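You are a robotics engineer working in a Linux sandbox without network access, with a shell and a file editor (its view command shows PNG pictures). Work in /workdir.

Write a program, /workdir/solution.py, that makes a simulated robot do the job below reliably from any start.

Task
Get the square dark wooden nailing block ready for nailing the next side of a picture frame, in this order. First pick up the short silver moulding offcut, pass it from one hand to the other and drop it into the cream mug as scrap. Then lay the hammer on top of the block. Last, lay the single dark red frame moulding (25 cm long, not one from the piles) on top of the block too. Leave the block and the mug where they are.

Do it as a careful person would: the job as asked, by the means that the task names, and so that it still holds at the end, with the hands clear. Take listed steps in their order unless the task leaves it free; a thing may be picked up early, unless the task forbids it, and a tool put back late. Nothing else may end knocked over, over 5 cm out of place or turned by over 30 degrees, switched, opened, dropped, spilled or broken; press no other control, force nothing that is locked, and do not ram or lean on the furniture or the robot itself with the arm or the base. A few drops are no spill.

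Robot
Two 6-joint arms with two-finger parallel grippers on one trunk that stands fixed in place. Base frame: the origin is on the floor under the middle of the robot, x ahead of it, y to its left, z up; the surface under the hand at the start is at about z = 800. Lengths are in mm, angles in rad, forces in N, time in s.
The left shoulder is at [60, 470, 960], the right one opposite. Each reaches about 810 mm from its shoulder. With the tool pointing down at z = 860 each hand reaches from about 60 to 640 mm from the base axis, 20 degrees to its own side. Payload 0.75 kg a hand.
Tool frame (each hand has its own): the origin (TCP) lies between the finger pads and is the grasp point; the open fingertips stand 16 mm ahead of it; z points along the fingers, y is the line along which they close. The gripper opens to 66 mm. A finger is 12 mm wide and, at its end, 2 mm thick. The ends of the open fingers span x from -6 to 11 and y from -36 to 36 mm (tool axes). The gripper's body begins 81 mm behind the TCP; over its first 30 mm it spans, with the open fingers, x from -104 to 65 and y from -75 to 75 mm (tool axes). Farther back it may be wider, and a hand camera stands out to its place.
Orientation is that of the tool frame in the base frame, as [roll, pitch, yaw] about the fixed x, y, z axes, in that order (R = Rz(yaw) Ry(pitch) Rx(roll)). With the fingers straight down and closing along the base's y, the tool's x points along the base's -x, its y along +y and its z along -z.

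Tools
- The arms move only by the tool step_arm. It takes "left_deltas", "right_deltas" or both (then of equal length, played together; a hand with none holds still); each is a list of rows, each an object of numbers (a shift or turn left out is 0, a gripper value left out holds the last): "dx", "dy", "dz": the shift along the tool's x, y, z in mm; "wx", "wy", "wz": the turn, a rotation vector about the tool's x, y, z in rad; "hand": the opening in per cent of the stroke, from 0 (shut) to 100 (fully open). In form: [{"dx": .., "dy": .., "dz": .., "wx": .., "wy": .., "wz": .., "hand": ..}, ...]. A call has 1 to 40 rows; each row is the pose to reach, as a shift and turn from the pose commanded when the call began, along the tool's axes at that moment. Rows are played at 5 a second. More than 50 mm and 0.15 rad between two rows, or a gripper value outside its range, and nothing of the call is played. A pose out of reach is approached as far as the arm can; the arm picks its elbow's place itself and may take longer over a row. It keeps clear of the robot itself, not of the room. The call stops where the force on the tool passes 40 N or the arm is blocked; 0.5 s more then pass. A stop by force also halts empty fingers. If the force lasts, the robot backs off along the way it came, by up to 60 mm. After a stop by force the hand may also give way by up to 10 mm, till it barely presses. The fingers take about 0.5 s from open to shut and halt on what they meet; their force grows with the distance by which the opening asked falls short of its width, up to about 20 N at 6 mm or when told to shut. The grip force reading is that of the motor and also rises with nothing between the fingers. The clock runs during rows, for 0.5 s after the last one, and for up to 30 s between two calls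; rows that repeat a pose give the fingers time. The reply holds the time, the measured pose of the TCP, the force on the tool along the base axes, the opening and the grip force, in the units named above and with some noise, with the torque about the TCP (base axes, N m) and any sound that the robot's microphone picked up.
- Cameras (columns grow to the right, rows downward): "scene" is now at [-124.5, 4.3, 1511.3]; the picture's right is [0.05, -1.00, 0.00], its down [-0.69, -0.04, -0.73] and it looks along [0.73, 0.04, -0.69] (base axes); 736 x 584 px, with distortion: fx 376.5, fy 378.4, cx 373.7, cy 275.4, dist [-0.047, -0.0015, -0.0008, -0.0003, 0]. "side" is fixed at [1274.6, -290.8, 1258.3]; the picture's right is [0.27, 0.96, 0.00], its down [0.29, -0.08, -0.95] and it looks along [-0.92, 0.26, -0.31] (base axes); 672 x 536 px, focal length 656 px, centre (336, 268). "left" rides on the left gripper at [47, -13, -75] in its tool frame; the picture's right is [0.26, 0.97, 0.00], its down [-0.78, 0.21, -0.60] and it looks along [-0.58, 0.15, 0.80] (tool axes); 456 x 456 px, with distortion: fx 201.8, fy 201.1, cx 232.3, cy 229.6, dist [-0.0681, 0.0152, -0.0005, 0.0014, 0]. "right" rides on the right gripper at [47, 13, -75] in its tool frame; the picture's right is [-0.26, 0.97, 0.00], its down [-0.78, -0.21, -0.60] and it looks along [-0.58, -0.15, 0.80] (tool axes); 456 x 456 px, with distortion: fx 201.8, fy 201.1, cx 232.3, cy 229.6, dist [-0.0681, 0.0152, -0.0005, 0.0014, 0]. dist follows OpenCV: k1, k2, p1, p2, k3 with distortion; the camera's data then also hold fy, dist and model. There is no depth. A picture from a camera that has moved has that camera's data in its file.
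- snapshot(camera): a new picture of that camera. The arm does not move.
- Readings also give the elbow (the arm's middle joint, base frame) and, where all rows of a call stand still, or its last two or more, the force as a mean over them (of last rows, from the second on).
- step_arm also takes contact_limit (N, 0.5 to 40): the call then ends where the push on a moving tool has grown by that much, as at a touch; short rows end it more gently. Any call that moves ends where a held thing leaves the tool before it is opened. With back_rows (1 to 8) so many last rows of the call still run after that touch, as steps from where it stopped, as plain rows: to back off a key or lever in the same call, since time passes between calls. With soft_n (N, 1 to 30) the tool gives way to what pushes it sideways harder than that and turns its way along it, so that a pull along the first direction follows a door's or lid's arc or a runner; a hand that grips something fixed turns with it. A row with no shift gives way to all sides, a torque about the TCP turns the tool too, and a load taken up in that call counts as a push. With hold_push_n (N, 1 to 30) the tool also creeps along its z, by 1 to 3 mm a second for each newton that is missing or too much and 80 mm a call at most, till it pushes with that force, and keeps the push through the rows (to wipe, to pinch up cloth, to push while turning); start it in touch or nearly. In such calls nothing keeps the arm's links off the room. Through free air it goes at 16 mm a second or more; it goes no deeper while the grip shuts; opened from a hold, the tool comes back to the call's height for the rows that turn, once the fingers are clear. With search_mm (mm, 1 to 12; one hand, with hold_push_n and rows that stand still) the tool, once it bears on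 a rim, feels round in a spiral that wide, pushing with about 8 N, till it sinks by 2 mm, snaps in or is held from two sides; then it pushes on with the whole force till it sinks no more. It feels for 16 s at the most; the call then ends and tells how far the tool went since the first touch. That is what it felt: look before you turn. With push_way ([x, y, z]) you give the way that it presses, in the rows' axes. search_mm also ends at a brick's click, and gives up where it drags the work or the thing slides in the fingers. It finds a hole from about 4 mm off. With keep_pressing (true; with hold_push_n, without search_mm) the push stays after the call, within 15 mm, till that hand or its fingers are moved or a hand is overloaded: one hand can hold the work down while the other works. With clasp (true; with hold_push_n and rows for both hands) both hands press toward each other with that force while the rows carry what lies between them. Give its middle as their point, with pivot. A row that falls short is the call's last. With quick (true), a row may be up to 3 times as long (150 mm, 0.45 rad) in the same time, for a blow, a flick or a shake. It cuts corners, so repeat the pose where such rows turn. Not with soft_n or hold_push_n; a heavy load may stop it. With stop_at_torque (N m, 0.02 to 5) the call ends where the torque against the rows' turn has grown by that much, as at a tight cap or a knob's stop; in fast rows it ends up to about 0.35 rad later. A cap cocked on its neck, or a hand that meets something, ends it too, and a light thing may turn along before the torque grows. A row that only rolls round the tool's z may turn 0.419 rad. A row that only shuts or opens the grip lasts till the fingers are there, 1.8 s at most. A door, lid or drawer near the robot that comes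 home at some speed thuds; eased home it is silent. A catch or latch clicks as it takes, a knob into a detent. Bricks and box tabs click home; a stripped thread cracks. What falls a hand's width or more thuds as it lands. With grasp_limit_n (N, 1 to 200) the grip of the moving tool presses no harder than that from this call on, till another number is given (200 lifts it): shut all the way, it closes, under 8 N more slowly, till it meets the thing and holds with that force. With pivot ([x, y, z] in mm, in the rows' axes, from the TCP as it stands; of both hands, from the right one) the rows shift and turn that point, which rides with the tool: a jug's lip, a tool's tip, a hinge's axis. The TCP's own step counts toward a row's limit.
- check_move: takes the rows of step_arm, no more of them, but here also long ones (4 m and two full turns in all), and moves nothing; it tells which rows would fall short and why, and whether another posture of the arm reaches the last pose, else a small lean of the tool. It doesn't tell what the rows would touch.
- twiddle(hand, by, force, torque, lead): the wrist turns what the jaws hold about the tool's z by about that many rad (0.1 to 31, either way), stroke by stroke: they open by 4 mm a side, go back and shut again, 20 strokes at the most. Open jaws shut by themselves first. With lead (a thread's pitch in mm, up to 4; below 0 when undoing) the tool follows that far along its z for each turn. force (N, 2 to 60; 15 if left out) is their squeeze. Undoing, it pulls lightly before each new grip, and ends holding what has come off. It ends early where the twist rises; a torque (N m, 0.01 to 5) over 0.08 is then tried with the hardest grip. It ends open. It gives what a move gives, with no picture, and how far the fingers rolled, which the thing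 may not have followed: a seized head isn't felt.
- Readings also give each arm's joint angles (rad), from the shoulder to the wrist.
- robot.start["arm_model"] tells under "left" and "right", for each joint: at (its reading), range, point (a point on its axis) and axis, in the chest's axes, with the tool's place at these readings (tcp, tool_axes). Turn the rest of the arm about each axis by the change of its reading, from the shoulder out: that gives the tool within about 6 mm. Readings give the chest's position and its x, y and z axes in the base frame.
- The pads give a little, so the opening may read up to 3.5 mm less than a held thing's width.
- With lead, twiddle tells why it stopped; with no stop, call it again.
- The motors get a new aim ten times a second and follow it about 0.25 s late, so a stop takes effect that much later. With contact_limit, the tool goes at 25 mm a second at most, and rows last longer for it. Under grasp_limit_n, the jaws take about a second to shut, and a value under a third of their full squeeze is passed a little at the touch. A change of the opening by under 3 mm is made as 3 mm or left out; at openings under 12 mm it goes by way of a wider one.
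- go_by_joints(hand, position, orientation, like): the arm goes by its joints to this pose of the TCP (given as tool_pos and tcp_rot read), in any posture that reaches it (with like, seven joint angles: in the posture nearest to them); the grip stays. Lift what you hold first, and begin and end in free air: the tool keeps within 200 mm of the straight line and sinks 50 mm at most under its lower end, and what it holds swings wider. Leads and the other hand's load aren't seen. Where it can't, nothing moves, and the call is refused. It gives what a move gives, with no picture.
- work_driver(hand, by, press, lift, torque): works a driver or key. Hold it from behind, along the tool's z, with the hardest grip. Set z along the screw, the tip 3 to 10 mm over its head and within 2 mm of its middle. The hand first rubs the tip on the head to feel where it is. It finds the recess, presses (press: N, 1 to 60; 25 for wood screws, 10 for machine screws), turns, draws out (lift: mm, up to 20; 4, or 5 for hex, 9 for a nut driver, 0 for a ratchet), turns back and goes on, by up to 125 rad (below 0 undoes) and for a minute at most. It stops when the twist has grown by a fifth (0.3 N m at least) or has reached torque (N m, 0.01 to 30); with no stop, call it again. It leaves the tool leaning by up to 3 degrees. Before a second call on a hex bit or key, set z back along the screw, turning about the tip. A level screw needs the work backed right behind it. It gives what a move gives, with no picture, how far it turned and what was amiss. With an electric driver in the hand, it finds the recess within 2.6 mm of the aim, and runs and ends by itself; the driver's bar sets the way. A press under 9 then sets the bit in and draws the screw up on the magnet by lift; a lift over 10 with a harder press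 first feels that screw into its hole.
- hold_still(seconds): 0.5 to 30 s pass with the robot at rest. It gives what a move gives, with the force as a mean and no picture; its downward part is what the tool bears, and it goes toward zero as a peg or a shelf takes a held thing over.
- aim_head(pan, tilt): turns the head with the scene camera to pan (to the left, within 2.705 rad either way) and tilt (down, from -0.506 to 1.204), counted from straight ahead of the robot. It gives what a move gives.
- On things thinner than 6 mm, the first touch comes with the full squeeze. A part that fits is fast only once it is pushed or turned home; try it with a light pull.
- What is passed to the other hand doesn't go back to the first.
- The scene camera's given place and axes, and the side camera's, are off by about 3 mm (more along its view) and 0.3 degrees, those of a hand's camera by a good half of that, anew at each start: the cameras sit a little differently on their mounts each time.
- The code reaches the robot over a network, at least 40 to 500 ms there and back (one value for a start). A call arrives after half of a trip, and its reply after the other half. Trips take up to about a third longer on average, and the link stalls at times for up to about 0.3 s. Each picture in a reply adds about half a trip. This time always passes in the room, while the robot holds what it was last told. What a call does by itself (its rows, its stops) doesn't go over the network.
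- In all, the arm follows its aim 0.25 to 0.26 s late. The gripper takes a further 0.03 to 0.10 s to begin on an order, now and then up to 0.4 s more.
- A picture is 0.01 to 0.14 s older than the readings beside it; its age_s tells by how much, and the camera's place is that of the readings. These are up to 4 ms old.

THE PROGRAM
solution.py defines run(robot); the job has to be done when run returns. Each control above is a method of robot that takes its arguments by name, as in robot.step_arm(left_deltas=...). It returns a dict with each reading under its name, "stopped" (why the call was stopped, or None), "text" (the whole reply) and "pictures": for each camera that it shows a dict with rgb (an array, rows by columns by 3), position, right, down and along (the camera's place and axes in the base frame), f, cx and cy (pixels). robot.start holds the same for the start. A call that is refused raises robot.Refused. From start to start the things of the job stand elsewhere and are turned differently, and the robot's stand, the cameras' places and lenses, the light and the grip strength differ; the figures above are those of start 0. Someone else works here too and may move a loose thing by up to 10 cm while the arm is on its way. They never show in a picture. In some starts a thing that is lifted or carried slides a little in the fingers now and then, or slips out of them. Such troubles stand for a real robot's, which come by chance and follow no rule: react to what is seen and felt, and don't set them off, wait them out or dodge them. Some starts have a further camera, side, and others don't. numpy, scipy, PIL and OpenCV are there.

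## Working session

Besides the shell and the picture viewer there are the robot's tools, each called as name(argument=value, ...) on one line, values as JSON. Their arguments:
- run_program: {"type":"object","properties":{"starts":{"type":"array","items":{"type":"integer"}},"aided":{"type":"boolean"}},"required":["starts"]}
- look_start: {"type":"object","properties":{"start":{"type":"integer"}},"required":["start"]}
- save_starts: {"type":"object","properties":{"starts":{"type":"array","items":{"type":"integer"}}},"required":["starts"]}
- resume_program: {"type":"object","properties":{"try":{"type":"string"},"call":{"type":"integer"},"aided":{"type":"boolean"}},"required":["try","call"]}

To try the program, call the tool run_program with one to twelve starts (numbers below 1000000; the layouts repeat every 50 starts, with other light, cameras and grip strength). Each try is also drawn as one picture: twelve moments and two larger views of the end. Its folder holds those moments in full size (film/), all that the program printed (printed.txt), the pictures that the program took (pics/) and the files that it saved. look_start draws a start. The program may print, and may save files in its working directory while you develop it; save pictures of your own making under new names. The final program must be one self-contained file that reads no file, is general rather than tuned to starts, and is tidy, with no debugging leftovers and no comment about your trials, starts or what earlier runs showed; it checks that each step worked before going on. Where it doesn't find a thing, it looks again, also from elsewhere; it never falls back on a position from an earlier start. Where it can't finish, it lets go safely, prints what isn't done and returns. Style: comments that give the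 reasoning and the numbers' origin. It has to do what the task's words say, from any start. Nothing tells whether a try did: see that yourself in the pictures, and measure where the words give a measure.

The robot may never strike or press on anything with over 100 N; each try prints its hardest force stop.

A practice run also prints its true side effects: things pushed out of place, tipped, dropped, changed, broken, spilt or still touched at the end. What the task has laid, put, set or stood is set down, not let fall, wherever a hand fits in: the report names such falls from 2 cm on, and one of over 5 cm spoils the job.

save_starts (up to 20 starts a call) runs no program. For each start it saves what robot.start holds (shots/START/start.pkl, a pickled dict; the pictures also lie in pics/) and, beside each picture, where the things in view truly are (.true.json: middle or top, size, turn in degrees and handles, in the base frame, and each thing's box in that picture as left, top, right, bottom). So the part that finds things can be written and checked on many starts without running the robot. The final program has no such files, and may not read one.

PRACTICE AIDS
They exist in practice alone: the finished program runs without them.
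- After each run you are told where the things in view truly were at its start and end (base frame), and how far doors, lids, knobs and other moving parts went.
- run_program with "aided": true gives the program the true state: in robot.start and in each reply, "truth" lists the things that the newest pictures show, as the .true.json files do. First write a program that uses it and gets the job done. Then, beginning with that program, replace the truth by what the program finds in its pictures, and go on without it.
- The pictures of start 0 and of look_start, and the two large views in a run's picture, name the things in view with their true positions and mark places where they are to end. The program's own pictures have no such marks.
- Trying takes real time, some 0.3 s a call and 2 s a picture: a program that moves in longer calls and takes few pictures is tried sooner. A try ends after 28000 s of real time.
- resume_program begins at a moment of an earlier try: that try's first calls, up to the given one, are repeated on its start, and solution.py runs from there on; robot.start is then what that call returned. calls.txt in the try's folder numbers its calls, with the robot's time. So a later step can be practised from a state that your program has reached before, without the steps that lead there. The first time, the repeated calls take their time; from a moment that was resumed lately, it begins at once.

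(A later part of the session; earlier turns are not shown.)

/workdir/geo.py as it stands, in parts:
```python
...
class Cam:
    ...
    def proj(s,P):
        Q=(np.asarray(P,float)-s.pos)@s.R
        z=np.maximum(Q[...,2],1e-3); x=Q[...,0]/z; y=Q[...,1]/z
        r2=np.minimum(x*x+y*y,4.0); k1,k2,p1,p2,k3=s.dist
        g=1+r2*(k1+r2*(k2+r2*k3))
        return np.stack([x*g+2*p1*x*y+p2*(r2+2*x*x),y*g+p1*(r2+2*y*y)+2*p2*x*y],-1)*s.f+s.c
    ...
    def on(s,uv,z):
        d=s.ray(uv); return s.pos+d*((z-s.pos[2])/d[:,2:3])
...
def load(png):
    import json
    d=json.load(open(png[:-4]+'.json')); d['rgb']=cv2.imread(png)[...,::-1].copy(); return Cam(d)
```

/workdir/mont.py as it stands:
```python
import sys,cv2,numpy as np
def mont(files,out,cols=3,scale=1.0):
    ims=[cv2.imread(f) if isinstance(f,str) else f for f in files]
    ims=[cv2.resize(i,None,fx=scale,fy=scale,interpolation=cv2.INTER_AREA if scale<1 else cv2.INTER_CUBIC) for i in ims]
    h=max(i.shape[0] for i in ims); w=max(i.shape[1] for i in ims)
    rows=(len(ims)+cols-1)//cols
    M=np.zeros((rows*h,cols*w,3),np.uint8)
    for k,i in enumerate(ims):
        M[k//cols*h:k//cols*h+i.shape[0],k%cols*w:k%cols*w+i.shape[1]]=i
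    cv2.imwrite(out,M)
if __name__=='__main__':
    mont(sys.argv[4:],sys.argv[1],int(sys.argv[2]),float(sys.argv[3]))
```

View /workdir/v/m.png

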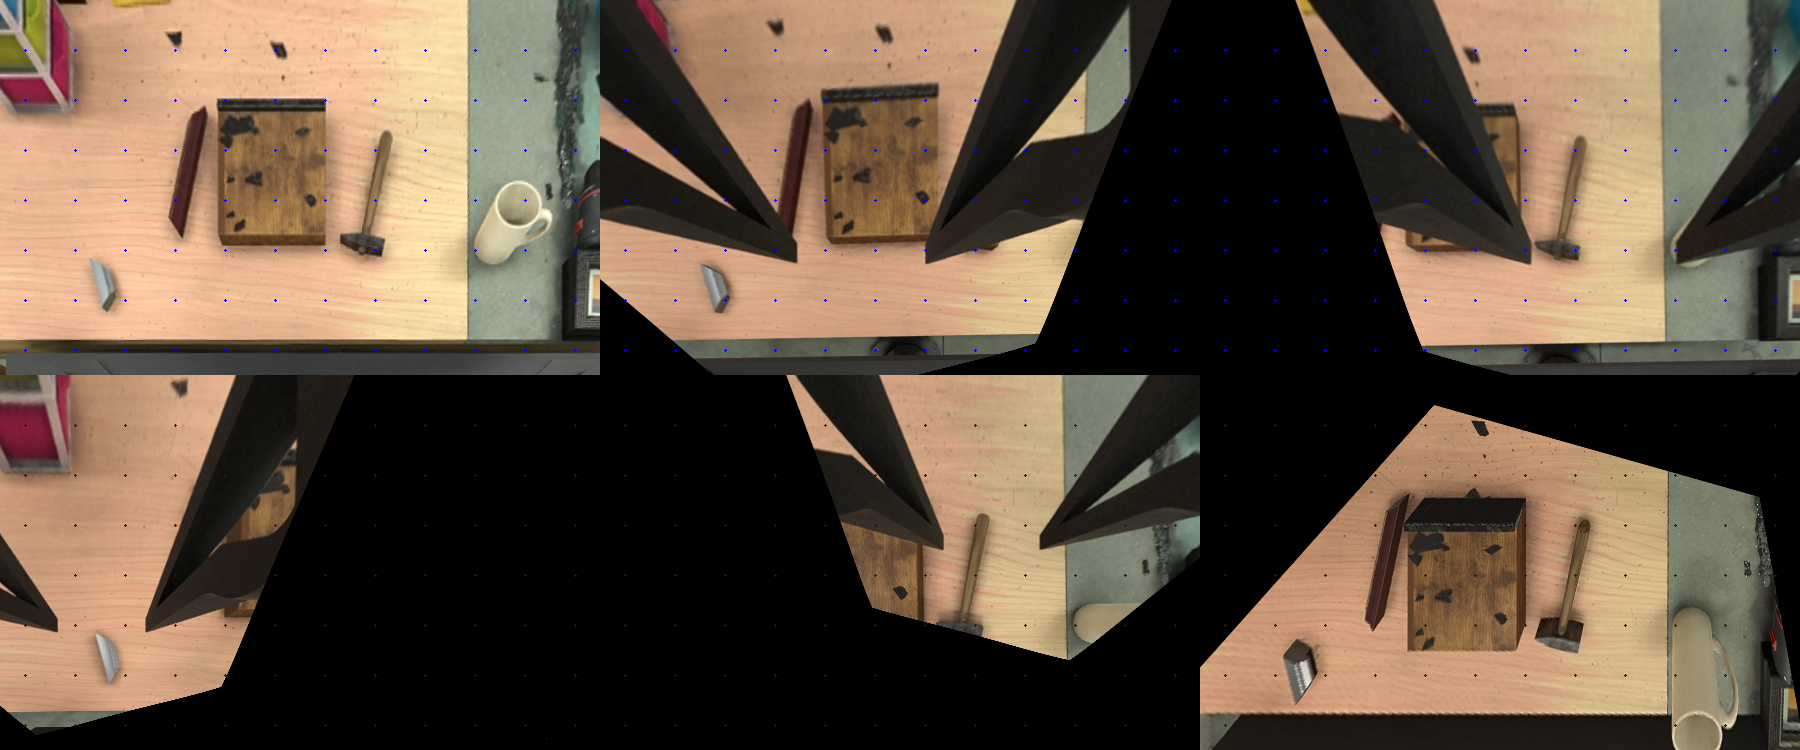

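```bash
cd /workdir
python3 - <<'E'
from geo import *
from mont import mont
import json,glob
def truth(s):
    th={}
    for f in glob.glob(f'shots/{s}/pics/*.true.json'):
        for t in json.load(open(f))['things']: th[t['name'][:6]+('T' if 'top' in t else '')]=t
    return th
def objview(c,t,z,L,W,res):
    a=np.radians(t['yaw']); d=np.array([np.cos(a),np.sin(a),0]); n=np.array([-d[1],d[0],0])
    V,U=np.meshgrid(np.arange(W,-W,-res),np.arange(-L,L,res),indexing='ij')
    p=np.array(t.get('centre',t.get('top')),float); p[2]=z
    uv=c.proj(p+U[...,None]*d+V[...,None]*n).astype(np.float32)
    im=cv2.remap(c.rgb,uv[...,0],uv[...,1],cv2.INTER_CUBIC)[...,::-1].copy()
    for u in np.arange(-200,201,20):
        for v in np.arange(-200,201,20):
            cv2.circle(im,(int((u+L)/res),int((W-v)/res)),2 if u==0 or v==0 else 1,(255,0,0),-1)
    return im
o=[]
T=truth(0)
o.append(objview(load('runs/003_start0/pics/003_scene.png'),T['hammer'],815,140,70,0.4))
o.append(objview(load('runs/003_start0/pics/013_right.png'),T['hammer'],815,140,70,0.4))
for s in (5,9): o.append(objview(load(f'shots/{s}/pics/000_side.png'),truth(s)['hammer'],819,140,70,0.4))
o.append(objview(load('runs/003_start0/pics/015_left.png'),T['silver'],812,70,35,0.2))
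o.append(objview(load('shots/2/pics/000_side.png'),truth(2)['twenty'],815,140,70,0.4))
mont(o,'v/m.png',2)
o=[objview(load('runs/003_start0/pics/003_scene.png'),T['nailinT'],830,130,150,0.5),objview(load('shots/2/pics/000_side.png'),truth(2)['nailinT'],830,130,150,0.5),objview(load('shots/2/pics/000_side.png'),truth(2)['nailinT'],837,130,150,0.5)]
mont(o,'v/m2.png',3)
E
```

```text
(no output)
```

View /workdir/v/m.png

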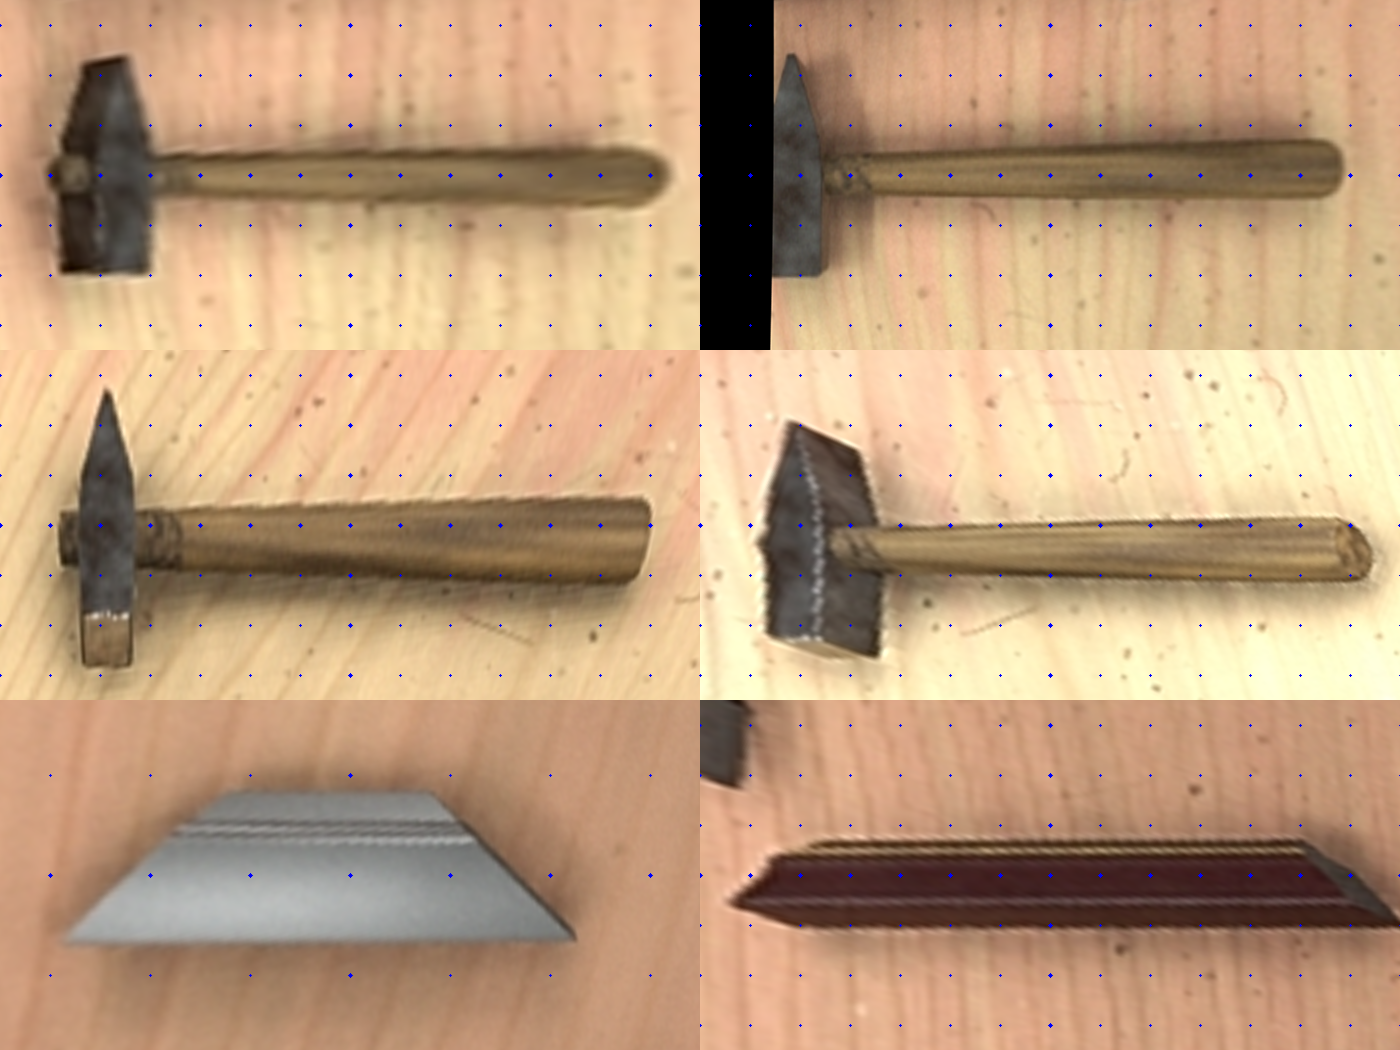

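View /workdir/v/m2.png

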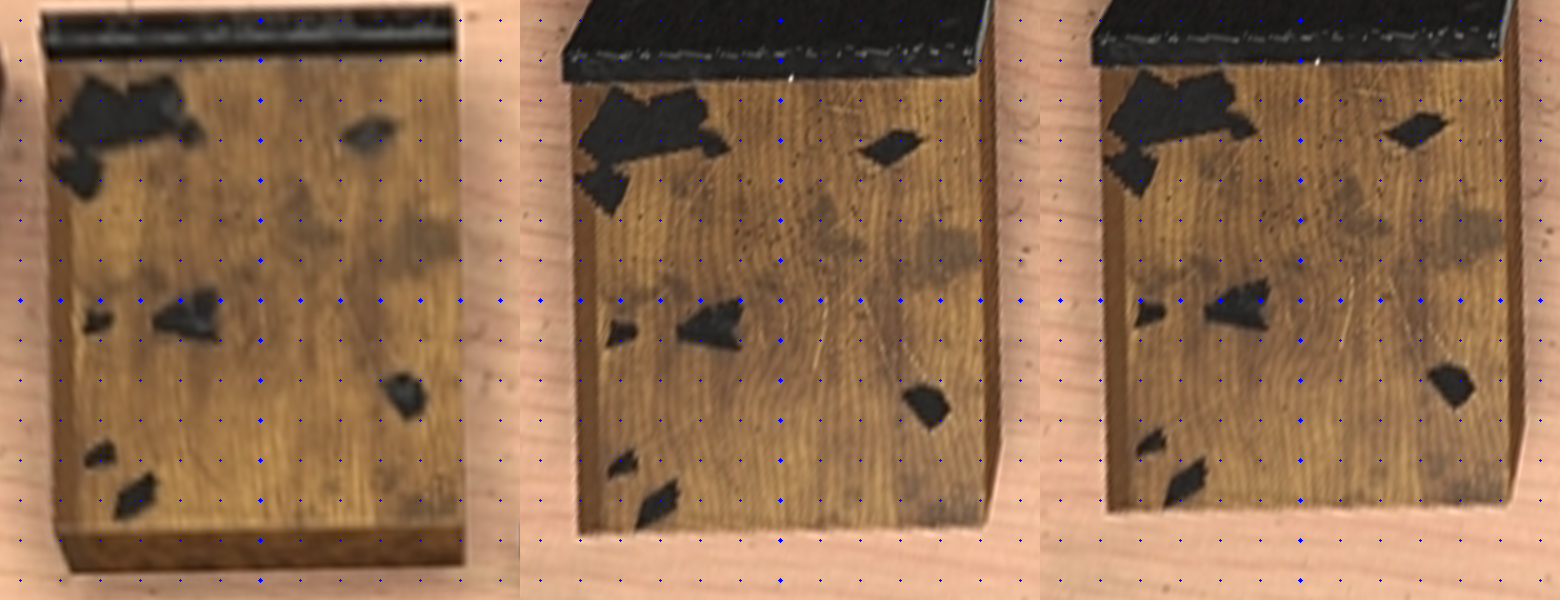

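```bash
cd /workdir
cat > tr.py <<'E'
import json,glob
def truth(s):
    th={}
    for f in glob.glob(f'shots/{s}/pics/*.true.json'):
        for t in json.load(open(f))['things']: th[t['name'][:6]+('T' if 'top' in t else '')]=t
    return th
E
python3 - <<'E'
from geo import *
from tr import truth
c=load('runs/003_start0/pics/005_left.png')
Rc=np.array([[0.26,0.97,0],[-0.78,0.21,-0.60],[-0.58,0.15,0.80]]).T
import pickle
d=pickle.load(open('shots/0/start.pkl','rb'))
Rt=Rot.from_euler('xyz',d['left_tcp_rot']).as_matrix(); c=Cam(d['pictures']['left'])
c.pos=Rt.T@(c.pos-d['left_tool_pos']); c.R=Rt.T@c.R
print(c.pos,c.R)
print(c.on([[167,166],[167,184],[299,199],[292,215]],16))
D=np.diag([-1.,1,-1])
def ori(yaw,th,ph): return Rot.from_euler('ZXY',[yaw,ph,-th]).as_matrix()@D
for s in range(40):
    T=truth(s); h=T['hammer']; a=np.radians(h['yaw']); d=np.array([np.cos(a),np.sin(a),0])
    G=np.array(h['centre'])-62*d
    res=[]
    for e in (0,1):
        best=None
        for ph in sorted(range(-40,41,2),key=abs):
            ok=[th for th in range(0,51,5) if np.linalg.norm(G-200*ori(a+e*np.pi,np.radians(th),np.radians(ph))[:,2]-[60,-470,960])<590]
            if ok: best=(ph,ok[0],ok[-1]);break
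        res.append(best)
    print(s,h['centre'][:2],h['yaw'],round(np.hypot(*(G[:2]-[60,-470]))),res,T['nailinT']['top'][:2])
E
```

```text
[ 46.05525383 -13.623754   -75.59052138] [[ 2.56986771e-01 -7.75571693e-01 -5.76581607e-01]
 [ 9.66414625e-01  2.06705270e-01  1.52694808e-01]
 [ 7.56686533e-04 -5.96457443e-01  8.02644346e-01]]
[[  8.05608844 -34.92846263  16.        ]
 [ -1.04548298 -34.2180412   16.        ]
 [  7.94381249  31.72028917  16.        ]
 [ -1.94968591  32.35961578  16.        ]]
0 [498.0, -95.0] -12.0 541 [(0, 0, 50), (0, 0, 20)] [522.0, 100.0]
1 [584.0, -248.0] -61.0 566 [(0, 0, 50), (0, 0, 50)] [522.0, 50.0]
2 [628.0, -242.0] -18.0 566 [(0, 0, 50), (0, 0, 5)] [522.0, 50.0]
3 [653.0, -238.0] -78.0 650 [(20, 0, 0), (-16, 15, 45)] [522.0, 50.0]
4 [549.0, -354.0] -93.0 523 [(0, 0, 40), (0, 0, 50)] [522.0, 0.0]
5 [638.0, -229.0] 20.0 564 [(0, 0, 50), (0, 0, 5)] [572.0, 50.0]
6 [549.0, -344.0] -125.0 554 [(0, 0, 10), (0, 0, 50)] [572.0, 50.0]
7 [541.0, -216.0] -104.0 587 [(0, 0, 0), (0, 0, 50)] [522.0, 100.0]
8 [704.0, -155.0] -8.0 666 [(0, 35, 50), None] [522.0, 50.0]
9 [702.0, -223.0] -22.0 644 [(0, 30, 50), (-24, 0, 0)] [522.0, 50.0]
10 [601.0, -332.0] -113.0 598 [(4, 0, 0), (0, 5, 50)] [522.0, 0.0]
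11 [581.0, -275.0] -31.0 520 [(0, 0, 50), (0, 0, 30)] [522.0, 0.0]
12 [596.0, -302.0] -131.0 615 [(18, 0, 0), (0, 10, 50)] [572.0, 50.0]
13 [571.0, -173.0] -1.0 539 [(0, 0, 50), (0, 0, 15)] [522.0, 0.0]
14 [539.0, -225.0] -135.0 597 [(12, 0, 0), (0, 5, 50)] [522.0, 50.0]
15 [653.0, -170.0] -84.0 689 [(36, 0, 0), (-22, 35, 45)] [522.0, 100.0]
16 [535.0, -257.0] -66.0 524 [(0, 0, 50), (0, 0, 50)] [522.0, 50.0]
17 [385.0, -82.0] 178.0 546 [(0, 0, 15), (0, 0, 50)] [522.0, 100.0]
18 [608.0, -330.0] -123.0 613 [(12, 0, 0), (0, 10, 50)] [572.0, 50.0]
19 [710.0, -276.0] -24.0 633 [(0, 20, 50), (-20, 0, 0)] [522.0, 0.0]
20 [548.0, -264.0] -134.0 587 [(0, 0, 0), (0, 0, 50)] [522.0, 0.0]
21 [538.0, -287.0] -74.0 521 [(0, 0, 50), (0, 0, 50)] [522.0, 50.0]
22 [524.0, -279.0] -72.0 510 [(0, 0, 50), (0, 0, 50)] [522.0, 50.0]
23 [533.0, -263.0] -113.0 563 [(0, 0, 5), (0, 0, 50)] [572.0, 50.0]
24 [684.0, -130.0] -10.0 663 [(0, 35, 50), (-38, 0, 0)] [572.0, 50.0]
25 [543.0, -253.0] -45.0 511 [(0, 0, 50), (0, 0, 50)] [522.0, 50.0]
26 [706.0, -246.0] -14.0 633 [(0, 20, 50), (-24, 0, 0)] [522.0, 0.0]
27 [561.0, -252.0] -26.0 508 [(0, 0, 50), (0, 0, 35)] [522.0, 50.0]
28 [553.0, -306.0] -80.0 532 [(0, 0, 45), (0, 0, 50)] [522.0, 100.0]
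29 [595.0, -235.0] -77.0 599 [(4, 0, 0), (0, 15, 50)] [522.0, 50.0]
30 [583.0, -209.0] -88.0 613 [(10, 0, 0), (0, 20, 50)] [522.0, 50.0]
31 [580.0, -187.0] 3.0 537 [(0, 0, 50), (0, 0, 15)] [522.0, 50.0]
32 [588.0, -272.0] -89.0 588 [(0, 0, 0), (0, 0, 50)] [522.0, 100.0]
33 [465.0, -181.0] -175.0 552 [(0, 0, 10), (0, 0, 50)] [522.0, 0.0]
34 [583.0, -300.0] -52.0 532 [(0, 0, 50), (0, 0, 50)] [522.0, 50.0]
35 [586.0, -214.0] -84.0 609 [(8, 0, 0), (0, 20, 50)] [522.0, 50.0]
36 [587.0, -325.0] -46.0 520 [(0, 0, 50), (0, 0, 45)] [572.0, 50.0]
37 [686.0, -232.0] -29.0 631 [(0, 25, 50), (-16, 0, 0)] [522.0, 100.0]
38 [631.0, -332.0] -28.0 543 [(0, 0, 50), (0, 0, 15)] [572.0, 0.0]
39 [593.0, -305.0] -55.0 542 [(0, 0, 50), (0, 0, 45)] [522.0, 0.0]
```

```bash
cd /workdir; mkdir -p src; cat > src/motion.py <<'E'
import numpy as np
import cv2
from scipy.spatial.transform import Rotation

UP = np.array([0.0, 0.0, 1.0])
DOWN = np.diag([-1.0, 1.0, -1.0])
TABLE = 800.0
UPPER_ARM, FOREARM, WRIST_TO_TCP = 305.8, 300.0, 200.0
MAX_STRETCH = 590.0
STROKE = 66.0
TIP = 16.0
PAD_X = 3.0


def turn(axis, angle):
    return Rotation.from_euler(axis, angle).as_matrix()


def heading(yaw):
    return np.array([np.cos(yaw), np.sin(yaw), 0.0])


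def wrap(angle):
    return (angle + np.pi) % (2 * np.pi) - np.pi


def tool_axes(yaw, pitch=0.0, roll=0.0):
    return turn('z', yaw) @ turn('x', roll) @ turn('y', -pitch) @ DOWN


class Pose:
    def __init__(self, p, R):
        self.p, self.R = np.asarray(p, float), R

    def __matmul__(self, other):
        return Pose(self.p + self.R @ other.p, self.R @ other.R)

    def inv(self):
        return Pose(-self.R.T @ self.p, self.R.T)

    def apply(self, points):
        return np.asarray(points, float) @ self.R.T + self.p

    def shifted(self, by):
        return Pose(self.p + by, self.R)

    def backed(self, distance):
        return self.shifted(-distance * self.R[:, 2])

    @property
    def yaw(self):
        return np.arctan2(self.R[1, 0], self.R[0, 0])


def flat(x, y, z, yaw):
    return Pose([x, y, z], turn('z', yaw))


class Arm:
    def __init__(self, rig, side):
        self.rig, self.side = rig, side
        start = rig.robot.start
        self.shoulder = np.add(start['chest position'], start['arm_model'][side]['point'][1])

    @property
    def pose(self):
        r = self.rig.reading
        return Pose(r[self.side + '_tool_pos'], Rotation.from_euler('xyz', r[self.side + '_tcp_rot']).as_matrix())

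    @property
    def width(self):
        return self.rig.reading[self.side + '_gripper_width']

    def wrist(self, pose):
        return pose.backed(WRIST_TO_TCP).p

    def stretch(self, pose):
        return np.linalg.norm(self.wrist(pose) - self.shoulder)

    def azimuth(self, pose):
        v = self.wrist(pose) - self.shoulder
        return np.arctan2(v[1], v[0])

    def elbow(self, pose):
        v = self.wrist(pose) - self.shoulder
        d = np.linalg.norm(v)
        cosine = (UPPER_ARM ** 2 + d ** 2 - FOREARM ** 2) / (2 * UPPER_ARM * d)
        rise = np.arcsin(v[2] / d) + np.arccos(np.clip(cosine, -1, 1))
        return self.shoulder + UPPER_ARM * (np.cos(rise) * heading(self.azimuth(pose)) + np.sin(rise) * UP)

    def wrist_bend(self, pose):
        forearm = self.wrist(pose) - self.elbow(pose)
        return np.arccos(np.clip(forearm @ pose.R[:, 2] / np.linalg.norm(forearm), -1, 1))

    def drawn_in(self, pose):
        v = self.wrist(pose) - self.shoulder
        excess = np.hypot(v[0], v[1]) - np.sqrt(MAX_STRETCH ** 2 - v[2] ** 2)
        return pose.shifted(-max(excess, 0.0) * heading(self.azimuth(pose)))

    def lean_and_yaw(self, pose):
        axis = np.cross(-UP, pose.R[:, 2])
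        lean = axis / max(np.linalg.norm(axis), 1e-9) * np.arccos(np.clip(-pose.R[2, 2], -1, 1))
        upright = Rotation.from_rotvec(-lean).as_matrix() @ pose.R @ DOWN
        azimuth = self.azimuth(pose)
        return np.r_[lean, azimuth + wrap(np.arctan2(upright[1, 0], upright[0, 0]) - azimuth)]

    def between(self, a, b, shares):
        qa, qb = self.lean_and_yaw(a), self.lean_and_yaw(b)
        poses = []
        for s in shares:
            q = qa + s * (qb - qa)
            poses.append(Pose(a.p + s * (b.p - a.p), Rotation.from_rotvec(q[:3]).as_matrix() @ tool_axes(q[3])))
        return poses

    def rows_needed(self, a, b, step):
        swing = np.linalg.norm(self.lean_and_yaw(b) - self.lean_and_yaw(a))
        return int(np.ceil(max(np.linalg.norm(b.p - a.p) / step, swing / 0.08, 1)))

    def move(self, goal, step=25.0, opening=None, **options):
        return self.rig.move({self: goal}, step, opening, **options)

    def settle(self, goal, tolerance=1.5, tries=4):
        for _ in range(tries):
            off = goal.inv() @ self.pose
            if np.linalg.norm(off.p) < tolerance and Rotation.from_matrix(off.R).magnitude() < 0.02:
                return
            self.move(goal)

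    def grip(self, opening):
        hand = float(np.clip(100 * opening / STROKE, 0, 100))
        self.rig.call('step_arm', **{self.side + '_deltas': [{'hand': hand}] * 2})
        return self.width


class Rig:
    def __init__(self, robot):
        self.robot, self.reading = robot, robot.start
        self.left, self.right = Arm(self, 'left'), Arm(self, 'right')

    def call(self, name, **arguments):
        self.reading = getattr(self.robot, name)(**arguments)
        return self.reading

    def move(self, goals, step=25.0, opening=None, **options):
        count = max(arm.rows_needed(arm.pose, goal, step) for arm, goal in goals.items())
        shares = (1 - np.cos(np.pi * np.arange(1, count + 1) / count)) / 2
        paths = {arm: arm.between(arm.pose, goal, shares) for arm, goal in goals.items()}
        for first in range(0, count, 24):
            deltas = {}
            for arm, path in paths.items():
                here = (arm.pose if first == 0 else path[first - 1]).inv()
                rows = []
                for pose in path[first:first + 24]:
                    rel = here @ pose
                    values = np.r_[rel.p, Rotation.from_matrix(rel.R).as_rotvec()]
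                    rows.append(dict(zip(('dx', 'dy', 'dz', 'wx', 'wy', 'wz'), map(float, values))))
                    if opening is not None:
                        rows[-1]['hand'] = float(np.clip(100 * opening / STROKE, 0, 100))
                deltas[arm.side + '_deltas'] = rows + rows[-1:]
            reply = self.call('step_arm', **deltas, **options)
            if reply['stopped'] or 'out of reach' in reply['text']:
                return False
        return True
E
cat > src/dev.py <<'E'

# ---------------------------------------------------------------- dev only
import pickle
LOG = []
class Spy:
    def __init__(s, robot):
        s._r = robot; s.start = robot.start; s.Refused = robot.Refused; s.n = 0; s.tag = ''
        LOG.append(('start', '', {}, robot.start))
    def __getattr__(s, name):
        f = getattr(s._r, name)
        def g(**k):
            r = f(**k); s.n += 1
            LOG.append((name, s.tag, k, r))
            extra = [l for l in r['text'].split('\n') if not l.startswith(('left_', 'right_', 'chest', 'head', 't:', 'taken', 'left joints', 'right joints'))]
            if extra or r['stopped']: print('   [%d] !!' % s.n, r['stopped'], extra)
            return r
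        return g
def dump():
    pickle.dump(LOG, open('log.pkl', 'wb'))
def say(arm, tag, goal=None):
    r = arm.rig.reading; s = arm.side
    e = '' if goal is None else 'err %s %s' % (np.round(arm.pose.p - goal.p, 1), np.round(np.degrees(Rotation.from_matrix(arm.pose.R @ goal.R.T).as_rotvec()), 1))
    print('[%d] %s %s' % (arm.rig.robot.n, s[0], tag), r[s + '_tool_pos'], e, 'F', r[s + '_wrist_force'], 'w', arm.width, r[s + '_gripper_force'], 'q', np.round(np.delete(r[s + '_joint angles'], 2), 2))
E
cat > src/aid1.py <<'E'
def snap(rig,cam,tag):
    rig.robot.tag=tag
    r=rig.robot.snapshot(camera=cam); r['reading']=rig.reading
    for t in r['truth']:
        k=t['name'][:6]+('T' if 'top' in t else '')
        if k in ('silver','hammer','twenty','mug','nailinT'): TR[k]=t
    return r
TR={}
def obj(k):
    t=TR[k]; return flat(*t['centre'][:2],TABLE,np.radians(t['yaw']))
def touch(arm,goal,depth=8):
    for i in range(3):
        g=goal.shifted(-UP*depth*(i+1))
        ok=arm.move(g,step=4,contact_limit=15); say(arm,'touch',g)
        lag=arm.pose.p[2]-g.p[2]
        if lag>3.5 or not ok: break
    arm.move(arm.pose.shifted(UP*max(lag,3))); say(arm,'relief')
def run(robot):
    robot=Spy(robot)
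    try: job(robot)
    finally: dump()
def job(robot):
    rig=Rig(robot); L,R=rig.left,rig.right
    park={L:Pose([330,470,1080],tool_axes(0)),R:Pose([330,-470,1080],tool_axes(0))}
    rig.move(park); rig.call('aim_head',pan=0,tilt=0.85); snap(rig,'scene','survey')
    def grasp():
        o=obj('silver'); e=o.yaw; az=L.azimuth(Pose(o.p,DOWN))
        s=1 if abs(wrap(e-az))<np.pi/2 else -1
        yaw=e if s>0 else e+np.pi
        return o,s,Pose(o.p+UP*17+heading(yaw)*(PAD_X-8),tool_axes(yaw))
    for h in (110,60,35,35):
        o,s,g=grasp()
        L.move(g.shifted(UP*h)); L.settle(g.shifted(UP*h)); say(L,'hover',g.shifted(UP*h)); snap(rig,'left','offcut%d'%h)
    o,s,g=grasp()
    L.move(g.shifted(UP*8),step=10); say(L,'pre',g.shifted(UP*8))
    touch(L,g); snap(rig,'left','offcut0')
    L.grip(0); say(L,'shut'); snap(rig,'left','held')
    L.move(L.pose.shifted(UP*110),step=15); say(L,'lift'); snap(rig,'left','held'); print(TR['silver'])
    al=np.radians(50)
    H=Pose([TR['nailinT']['top'][0]-200,40,920],tool_axes(-np.pi/2,al))
    # right: z along +x of left, camera toward the robot
    zr=H.R[:,0]; xr=np.array([-1.,0,0]); Rr=np.c_[xr,np.cross(zr,xr),zr]
    inhand=g.inv()@o
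    tgt=(H@inhand).apply([s*30,-7,9])
    G=Pose(tgt-PAD_X*xr,Rr)
    L.move(H); L.settle(H); say(L,'offer',H); snap(rig,'left','held'); print(TR['silver'], (H@inhand).apply([0,0,9]))
    R.move(G.backed(130),opening=46)
    for b in (100,50,25):
        R.move(G.backed(b),step=12); R.settle(G.backed(b)); say(R,'appr',G.backed(b)); snap(rig,'right','hand%d'%b)
    snap(rig,'scene','hand'); snap(rig,'side','hand')
    R.move(G,step=8); R.settle(G); say(R,'at',G); snap(rig,'right','hand0'); snap(rig,'left','hand0')
    R.grip(0); say(R,'shut'); say(L,'shut'); snap(rig,'side','hand'); snap(rig,'scene','hand')
    L.grip(50); say(R,'alone'); 
    L.move(L.pose.backed(70),step=12); say(L,'away'); snap(rig,'right','heldR'); snap(rig,'left','heldR')
    L.move(park[L])
    snap(rig,'scene','mug'); m=obj('mug').apply([-19,0,0])
    az=R.azimuth(Pose(m,DOWN))
    inR=G.inv()@H@inhand; tip=inR.apply([-s*50,0,9]); print('tip',tip)
    def over(z):
        Rm=tool_axes(az); return Pose(np.r_[m[:2],z]-Rm@tip,Rm)
    R.move(R.pose.shifted(UP*70)); 
    for z in (950,915):
        R.move(over(z)); R.settle(over(z)); say(R,'mug',over(z)); snap(rig,'right','mug%d'%z)
    snap(rig,'scene','mug'); print(TR['silver'],m)
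    R.move(over(825),step=10,contact_limit=15); say(R,'in',over(825)); snap(rig,'right','in'); snap(rig,'side','in')
    R.grip(34); R.move(over(950),step=12); R.grip(66); snap(rig,'right','dropped')
    R.move(park[R]); snap(rig,'scene','dropped')
E
cat src/motion.py src/dev.py src/aid1.py > solution.py
```

```text
(no output)
```

run_program(starts=[1], aided=true)

```text
start 1: the program ran to its end; ended at 106 s after 75 calls; force stops 0; side effects: none; picture: runs/004_start1/film.png
truly, at the start (base frame, mm): silver moulding offcut middle [299.0, 399.0, 809.0], turned -2.0 degrees; mug middle [279.0, -286.0, 847.0], turned -65.0 degrees; hammer middle [584.0, -248.0, 810.0], turned -61.0 degrees; nailing block top [522.0, 50.0, 830.0], turned -91.0 degrees; twenty-five centimetre red frame moulding middle [503.0, 356.0, 809.0], turned -125.0 degrees; nailing block middle [530.0, 50.0, 818.0], turned -90.0 degrees
truly, at the end (base frame, mm): silver moulding offcut middle [277.0, -261.0, 837.0], turned 54.0 degrees; mug middle [279.0, -286.0, 847.0], turned -65.0 degrees; hammer middle [584.0, -248.0, 810.0], turned -61.0 degrees; nailing block top [522.0, 50.0, 830.0], turned -91.0 degrees; twenty-five centimetre red frame moulding middle [503.0, 356.0, 809.0], turned -125.0 degrees; drill speed switch middle [423.0, -537.0, 826.0], slid to 0.0 (shut 0.0, open 10.0); cordless drill middle [423.0, -610.0, 825.0], turned -3.0 degrees; charcoal picture frame middle [294.0, -624.0, 827.0], turned -92.0 degrees; black picture frame middle [292.0, -622.0, 809.0], turned -90.0 degrees; drill trigger middle [448.0, -608.0, 825.0], slid to -0.0 (shut 0.0, open 8.0); drill clutch ring middle [487.0, -568.0, 825.0], turned to -0.0 degrees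 (shut 0.0, open 288.0); drill chuck middle [520.0, -570.0, 824.0], turned to -0.0 degrees (shut 0.0, open 360.0); rear battery catch middle [385.0, -699.0, 826.0], turned to -0.0 degrees (shut 0.0, open 10.0); drill battery middle [414.0, -699.0, 825.0], turned -3.0 degrees; black spacer strip middle [566.0, -671.0, 803.0], turned -161.0 degrees; black spacer strip middle [581.0, -655.0, 803.0], turned -161.0 degrees
truly, parts that move: drill speed switch slides from 0 (shut) to 10 (open) mm: 0 at the start, 0 to 0 on the way, 0 at the end; drill trigger slides from 0 (shut) to 8 (open) mm: -0 at the start, -0 to -0 on the way, -0 at the end; drill clutch ring turns from 0 (shut) to 288 (open) degrees: -0 at the start, -0 to -0 on the way, -0 at the end; drill chuck turns from 0 (shut) to 360 (open) degrees: -0 at the start, -0 to -0 on the way, -0 at the end; rear battery catch turns from 0 (shut) to 10 (open) degrees: -0 at the start, -0 to -0 on the way, -0 at the end; front clamp screw turns from 0 (shut) to 1440 (open) degrees: 0 at the start, 0 to 0 on the way, 0 at the end; red mini drawer slides from 0 (shut) to 88 (open) mm: 0 at the start, 0 to 0 on the way, 0 at the end; blue mini drawer slides from 0 (shut) to 88 (open) mm: -0 at the start, -0 to -0 on the way, -0 at the end
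.7] w 65.9 0.0 q [ 0.3   0.03  2.48 -0.01  0.62  0.26]
[19] l relief [289.7, 400.9, 819.1]  F [-0.4, 1.9, -13.8] w 65.9 0.1 q [ 0.3   0.02  2.48 -0.01  0.68  0.26]
[21] l shut [290.2, 400.4, 819.6]  F [0.5, 1.9, -6.2] w 29.0 32.9 q [ 0.3   0.02  2.47 -0.01  0.68  0.27]
[23] l lift [291.6, 400.8, 928.7]  F [2.4, -0.4, -10.4] w 29.0 33.3 q [ 0.3  -0.26  2.3  -0.01  1.13  0.26]
{'name': 'silver moulding offcut', 'centre': [302.0, 403.0, 919.0], 'size': [100.0, 30.0, 18.0], 'yaw': -5.0, 'tilt': 0, 'foot_top_z': [910.0, 928.0]}
[26] l offer [322.2, 39.4, 921.1] err [ 0.2 -0.6  1.1] [-0.  -0.5 -0.4] F [-10.4, 10.0, 1.2] w 29.0 32.9 q [ 0.81  0.29  1.93  1.24  0.59 -1.74]
{'name': 'silver moulding offcut', 'centre': [321.0, 24.0, 922.0], 'size': [100.0, 30.0, 18.0], 'yaw': -95.0, 'tilt': 55, 'foot_top_z': [876.0, 968.0]} [322.          30.65770641 918.68792134]
[32] r appr [317.7, -52.3, 1017.6] err [-0.3  0.6 -0.7] [0.2 0.  0.1] F [1.8, 3.0, 4.1] w 46.1 0.0 q [0.84 0.13 1.71 0.61 0.84 0.53]
[35] r appr [318.2, -19.5, 980.2] err [0.2 1.3 0.2] [ 0.   0.2 -0.1] F [-6.8, -10.8, -1.7] w 46.1 0.0 q [0.9  0.25 1.67 0.63 0.75 0.53]
[37] r appr [317.9, -4.3, 960.3] err [-0.1  0.4 -0.5] [-0.3 -0.1 -0.2] F [-8.9, -11.7, -0.2] w 46.1 0.1 q [0.92 0.31 1.65 0.64 0.7  0.52]
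[41] r at [318.1, 10.7, 942.6] err [ 0.1 -0.7  0.9] [0.1 0.2 0.3] F [-8.0, -12.5, 1.0] w 46.1 0.1 q [0.94 0.37 1.62 0.67 0.67 0.5 ]
[44] r shut [319.0, 10.8, 942.0]  F [-4.7, -9.9, 0.1] w 17.9 33.1 q [0.94 0.37 1.62 0.66 0.67 0.51]
[44] l shut [324.8, 38.0, 921.4]  F [-1.8, 4.5, 2.8] w 29.0 32.6 q [ 0.81  0.3   1.92  1.24  0.59 -1.74]
[47] r alone [318.8, 11.6, 942.1]  F [-5.2, -7.8, 0.4] w 17.1 32.5 q [0.94 0.37 1.62 0.66 0.67 0.5 ]
[48] l away [324.9, 88.1, 955.1]  F [11.1, -12.1, -4.8] w 49.9 0.0 q [ 0.71  0.14  2.    1.12  0.7  -1.66]
tip [-4.00000000e+00  1.77635684e-15  8.00000000e+01]
[58] r mug [268.1, -271.3, 1029.8] err [ 0.   0.2 -0.2] [ 0.  -0.1  0.1] F [-6.1, -4.5, -1.6] w 17.0 32.8 q [ 0.76 -0.23  1.92 -0.    1.45  0.  ]
[64] r mug [267.3, -271.7, 993.4] err [-0.8 -0.2 -1.6] [-0.3  0.1 -0. ] F [1.5, 0.3, 1.5] w 17.0 32.5 q [ 0.76 -0.21  2.02 -0.    1.33  0.  ]
{'name': 'silver moulding offcut', 'centre': [273.0, -270.0, 973.0], 'size': [100.0, 30.0, 18.0], 'yaw': -172.0, 'tilt': 92, 'foot_top_z': [922.0, 1024.0]} [ 270.97025303 -268.78015205  800.        ]
[67] r in [270.1, -269.0, 909.0] err [2.  2.5 4. ] [ 0.3 -0.4 -0. ] F [1.2, -0.1, 6.5] w 16.8 33.2 q [ 0.76 -0.09  2.2  -0.    1.02  0.  ]
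```

```bash
cd /workdir; head -12 runs/004_start1/printed.txt | cut -c1-190; cat > lg.py <<'E'
import pickle,sys,cv2,numpy as np
from mont import mont
def pics(run):
    L=pickle.load(open(f'runs/{run}/log.pkl','rb'))
    out=[]
    for i,(n,tag,k,r) in enumerate(L):
        if n=='snapshot':
            c=k['camera']; out.append((i,tag,c,r))
    return out
def lab(r,c,t):
    im=r['pictures'][c]['rgb'][...,::-1].copy(); cv2.putText(im,t,(3,14),0,0.5,(0,255,0),1); return im
if __name__=='__main__':
    run=sys.argv[1]; want=sys.argv[4:]
    o=[lab(r,c,f'{i} {tag} {c}') for i,tag,c,r in pics(run) if c in want or tag in want or str(i) in want]
    mont(o,'v/m.png',int(sys.argv[2]),float(sys.argv[3]))
E
python3 lg.py 004_start1 3 0.9 side scene; cp v/m.png v/m2.png; python3 lg.py 004_start1 5 0.85 left right
```

```text
[5] l hover [294.2, 399.4, 927.2] err [0.2 0.2 0.2] [-0.  -0.2 -0. ] F [1.1, 0.2, 7.7] w 65.9 0.0 q [ 0.29 -0.27  2.32 -0.    1.09  0.26]
[7] l hover [294.1, 398.6, 878.2] err [ 0.1 -0.6  1.2] [ 0.1  0.2 -0.1] F [1.1, -1.5, 8.9] w 65.9 0.0 q [ 0.3  -0.16  2.4   0.    0.9   0.26]
[9] l hover [294.0, 398.8, 851.0] err [-0.  -0.4 -1. ] [-0.   0.1 -0.2] F [1.9, -1.5, 7.3] w 65.9 0.1 q [ 0.3  -0.08  2.44  0.    0.78  0.26]
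[15] l hover [293.0, 399.6, 850.7] err [-1.   0.4 -1.3] [-0.1  0.4 -0.2] F [0.0, -0.9, -8.4] w 65.9 0.0 q [ 0.29 -0.09  2.45  0.    0.78  0.25]
[17] l pre [303.1, 396.6, 834.2] err [ 9.1 -2.6  9.2] [-0.8 -2.2  0.4] F [3.2, 0.3, 8.2] w 65.9 0.1 q [ 0.29 -0.03  2.46  0.    0.67  0.26]
   [18] !! stopped in row 7 (left hand): the force on the tool changed by as much as was asked; the commanded pose now lies on the row's line, as far along as the tool got ["stopped in row 7
[18] l touch [296.5, 398.8, 816.9] err [ 2.5 -0.4  7.9] [ 0.1 -0.6 -0.1] F [-5.9, 3.1, -0.7] w 65.9 0.0 q [ 0.3   0.03  2.48 -0.01  0.62  0.26]
[19] l relief [289.7, 400.9, 819.1]  F [-0.4, 1.9, -13.8] w 65.9 0.1 q [ 0.3   0.02  2.48 -0.01  0.68  0.26]
[21] l shut [290.2, 400.4, 819.6]  F [0.5, 1.9, -6.2] w 29.0 32.9 q [ 0.3   0.02  2.47 -0.01  0.68  0.27]
[23] l lift [291.6, 400.8, 928.7]  F [2.4, -0.4, -10.4] w 29.0 33.3 q [ 0.3  -0.26  2.3  -0.01  1.13  0.26]
{'name': 'silver moulding offcut', 'centre': [302.0, 403.0, 919.0], 'size': [100.0, 30.0, 18.0], 'yaw': -5.0, 'tilt': 0, 'foot_top_z': [910.0, 928.0]}
[26] l offer [322.2, 39.4, 921.1] err [ 0.2 -0.6  1.1] [-0.  -0.5 -0.4] F [-10.4, 10.0, 1.2] w 29.0 32.9 q [ 0.81  0.29  1.93  1.24  0.59 -1.74]
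```

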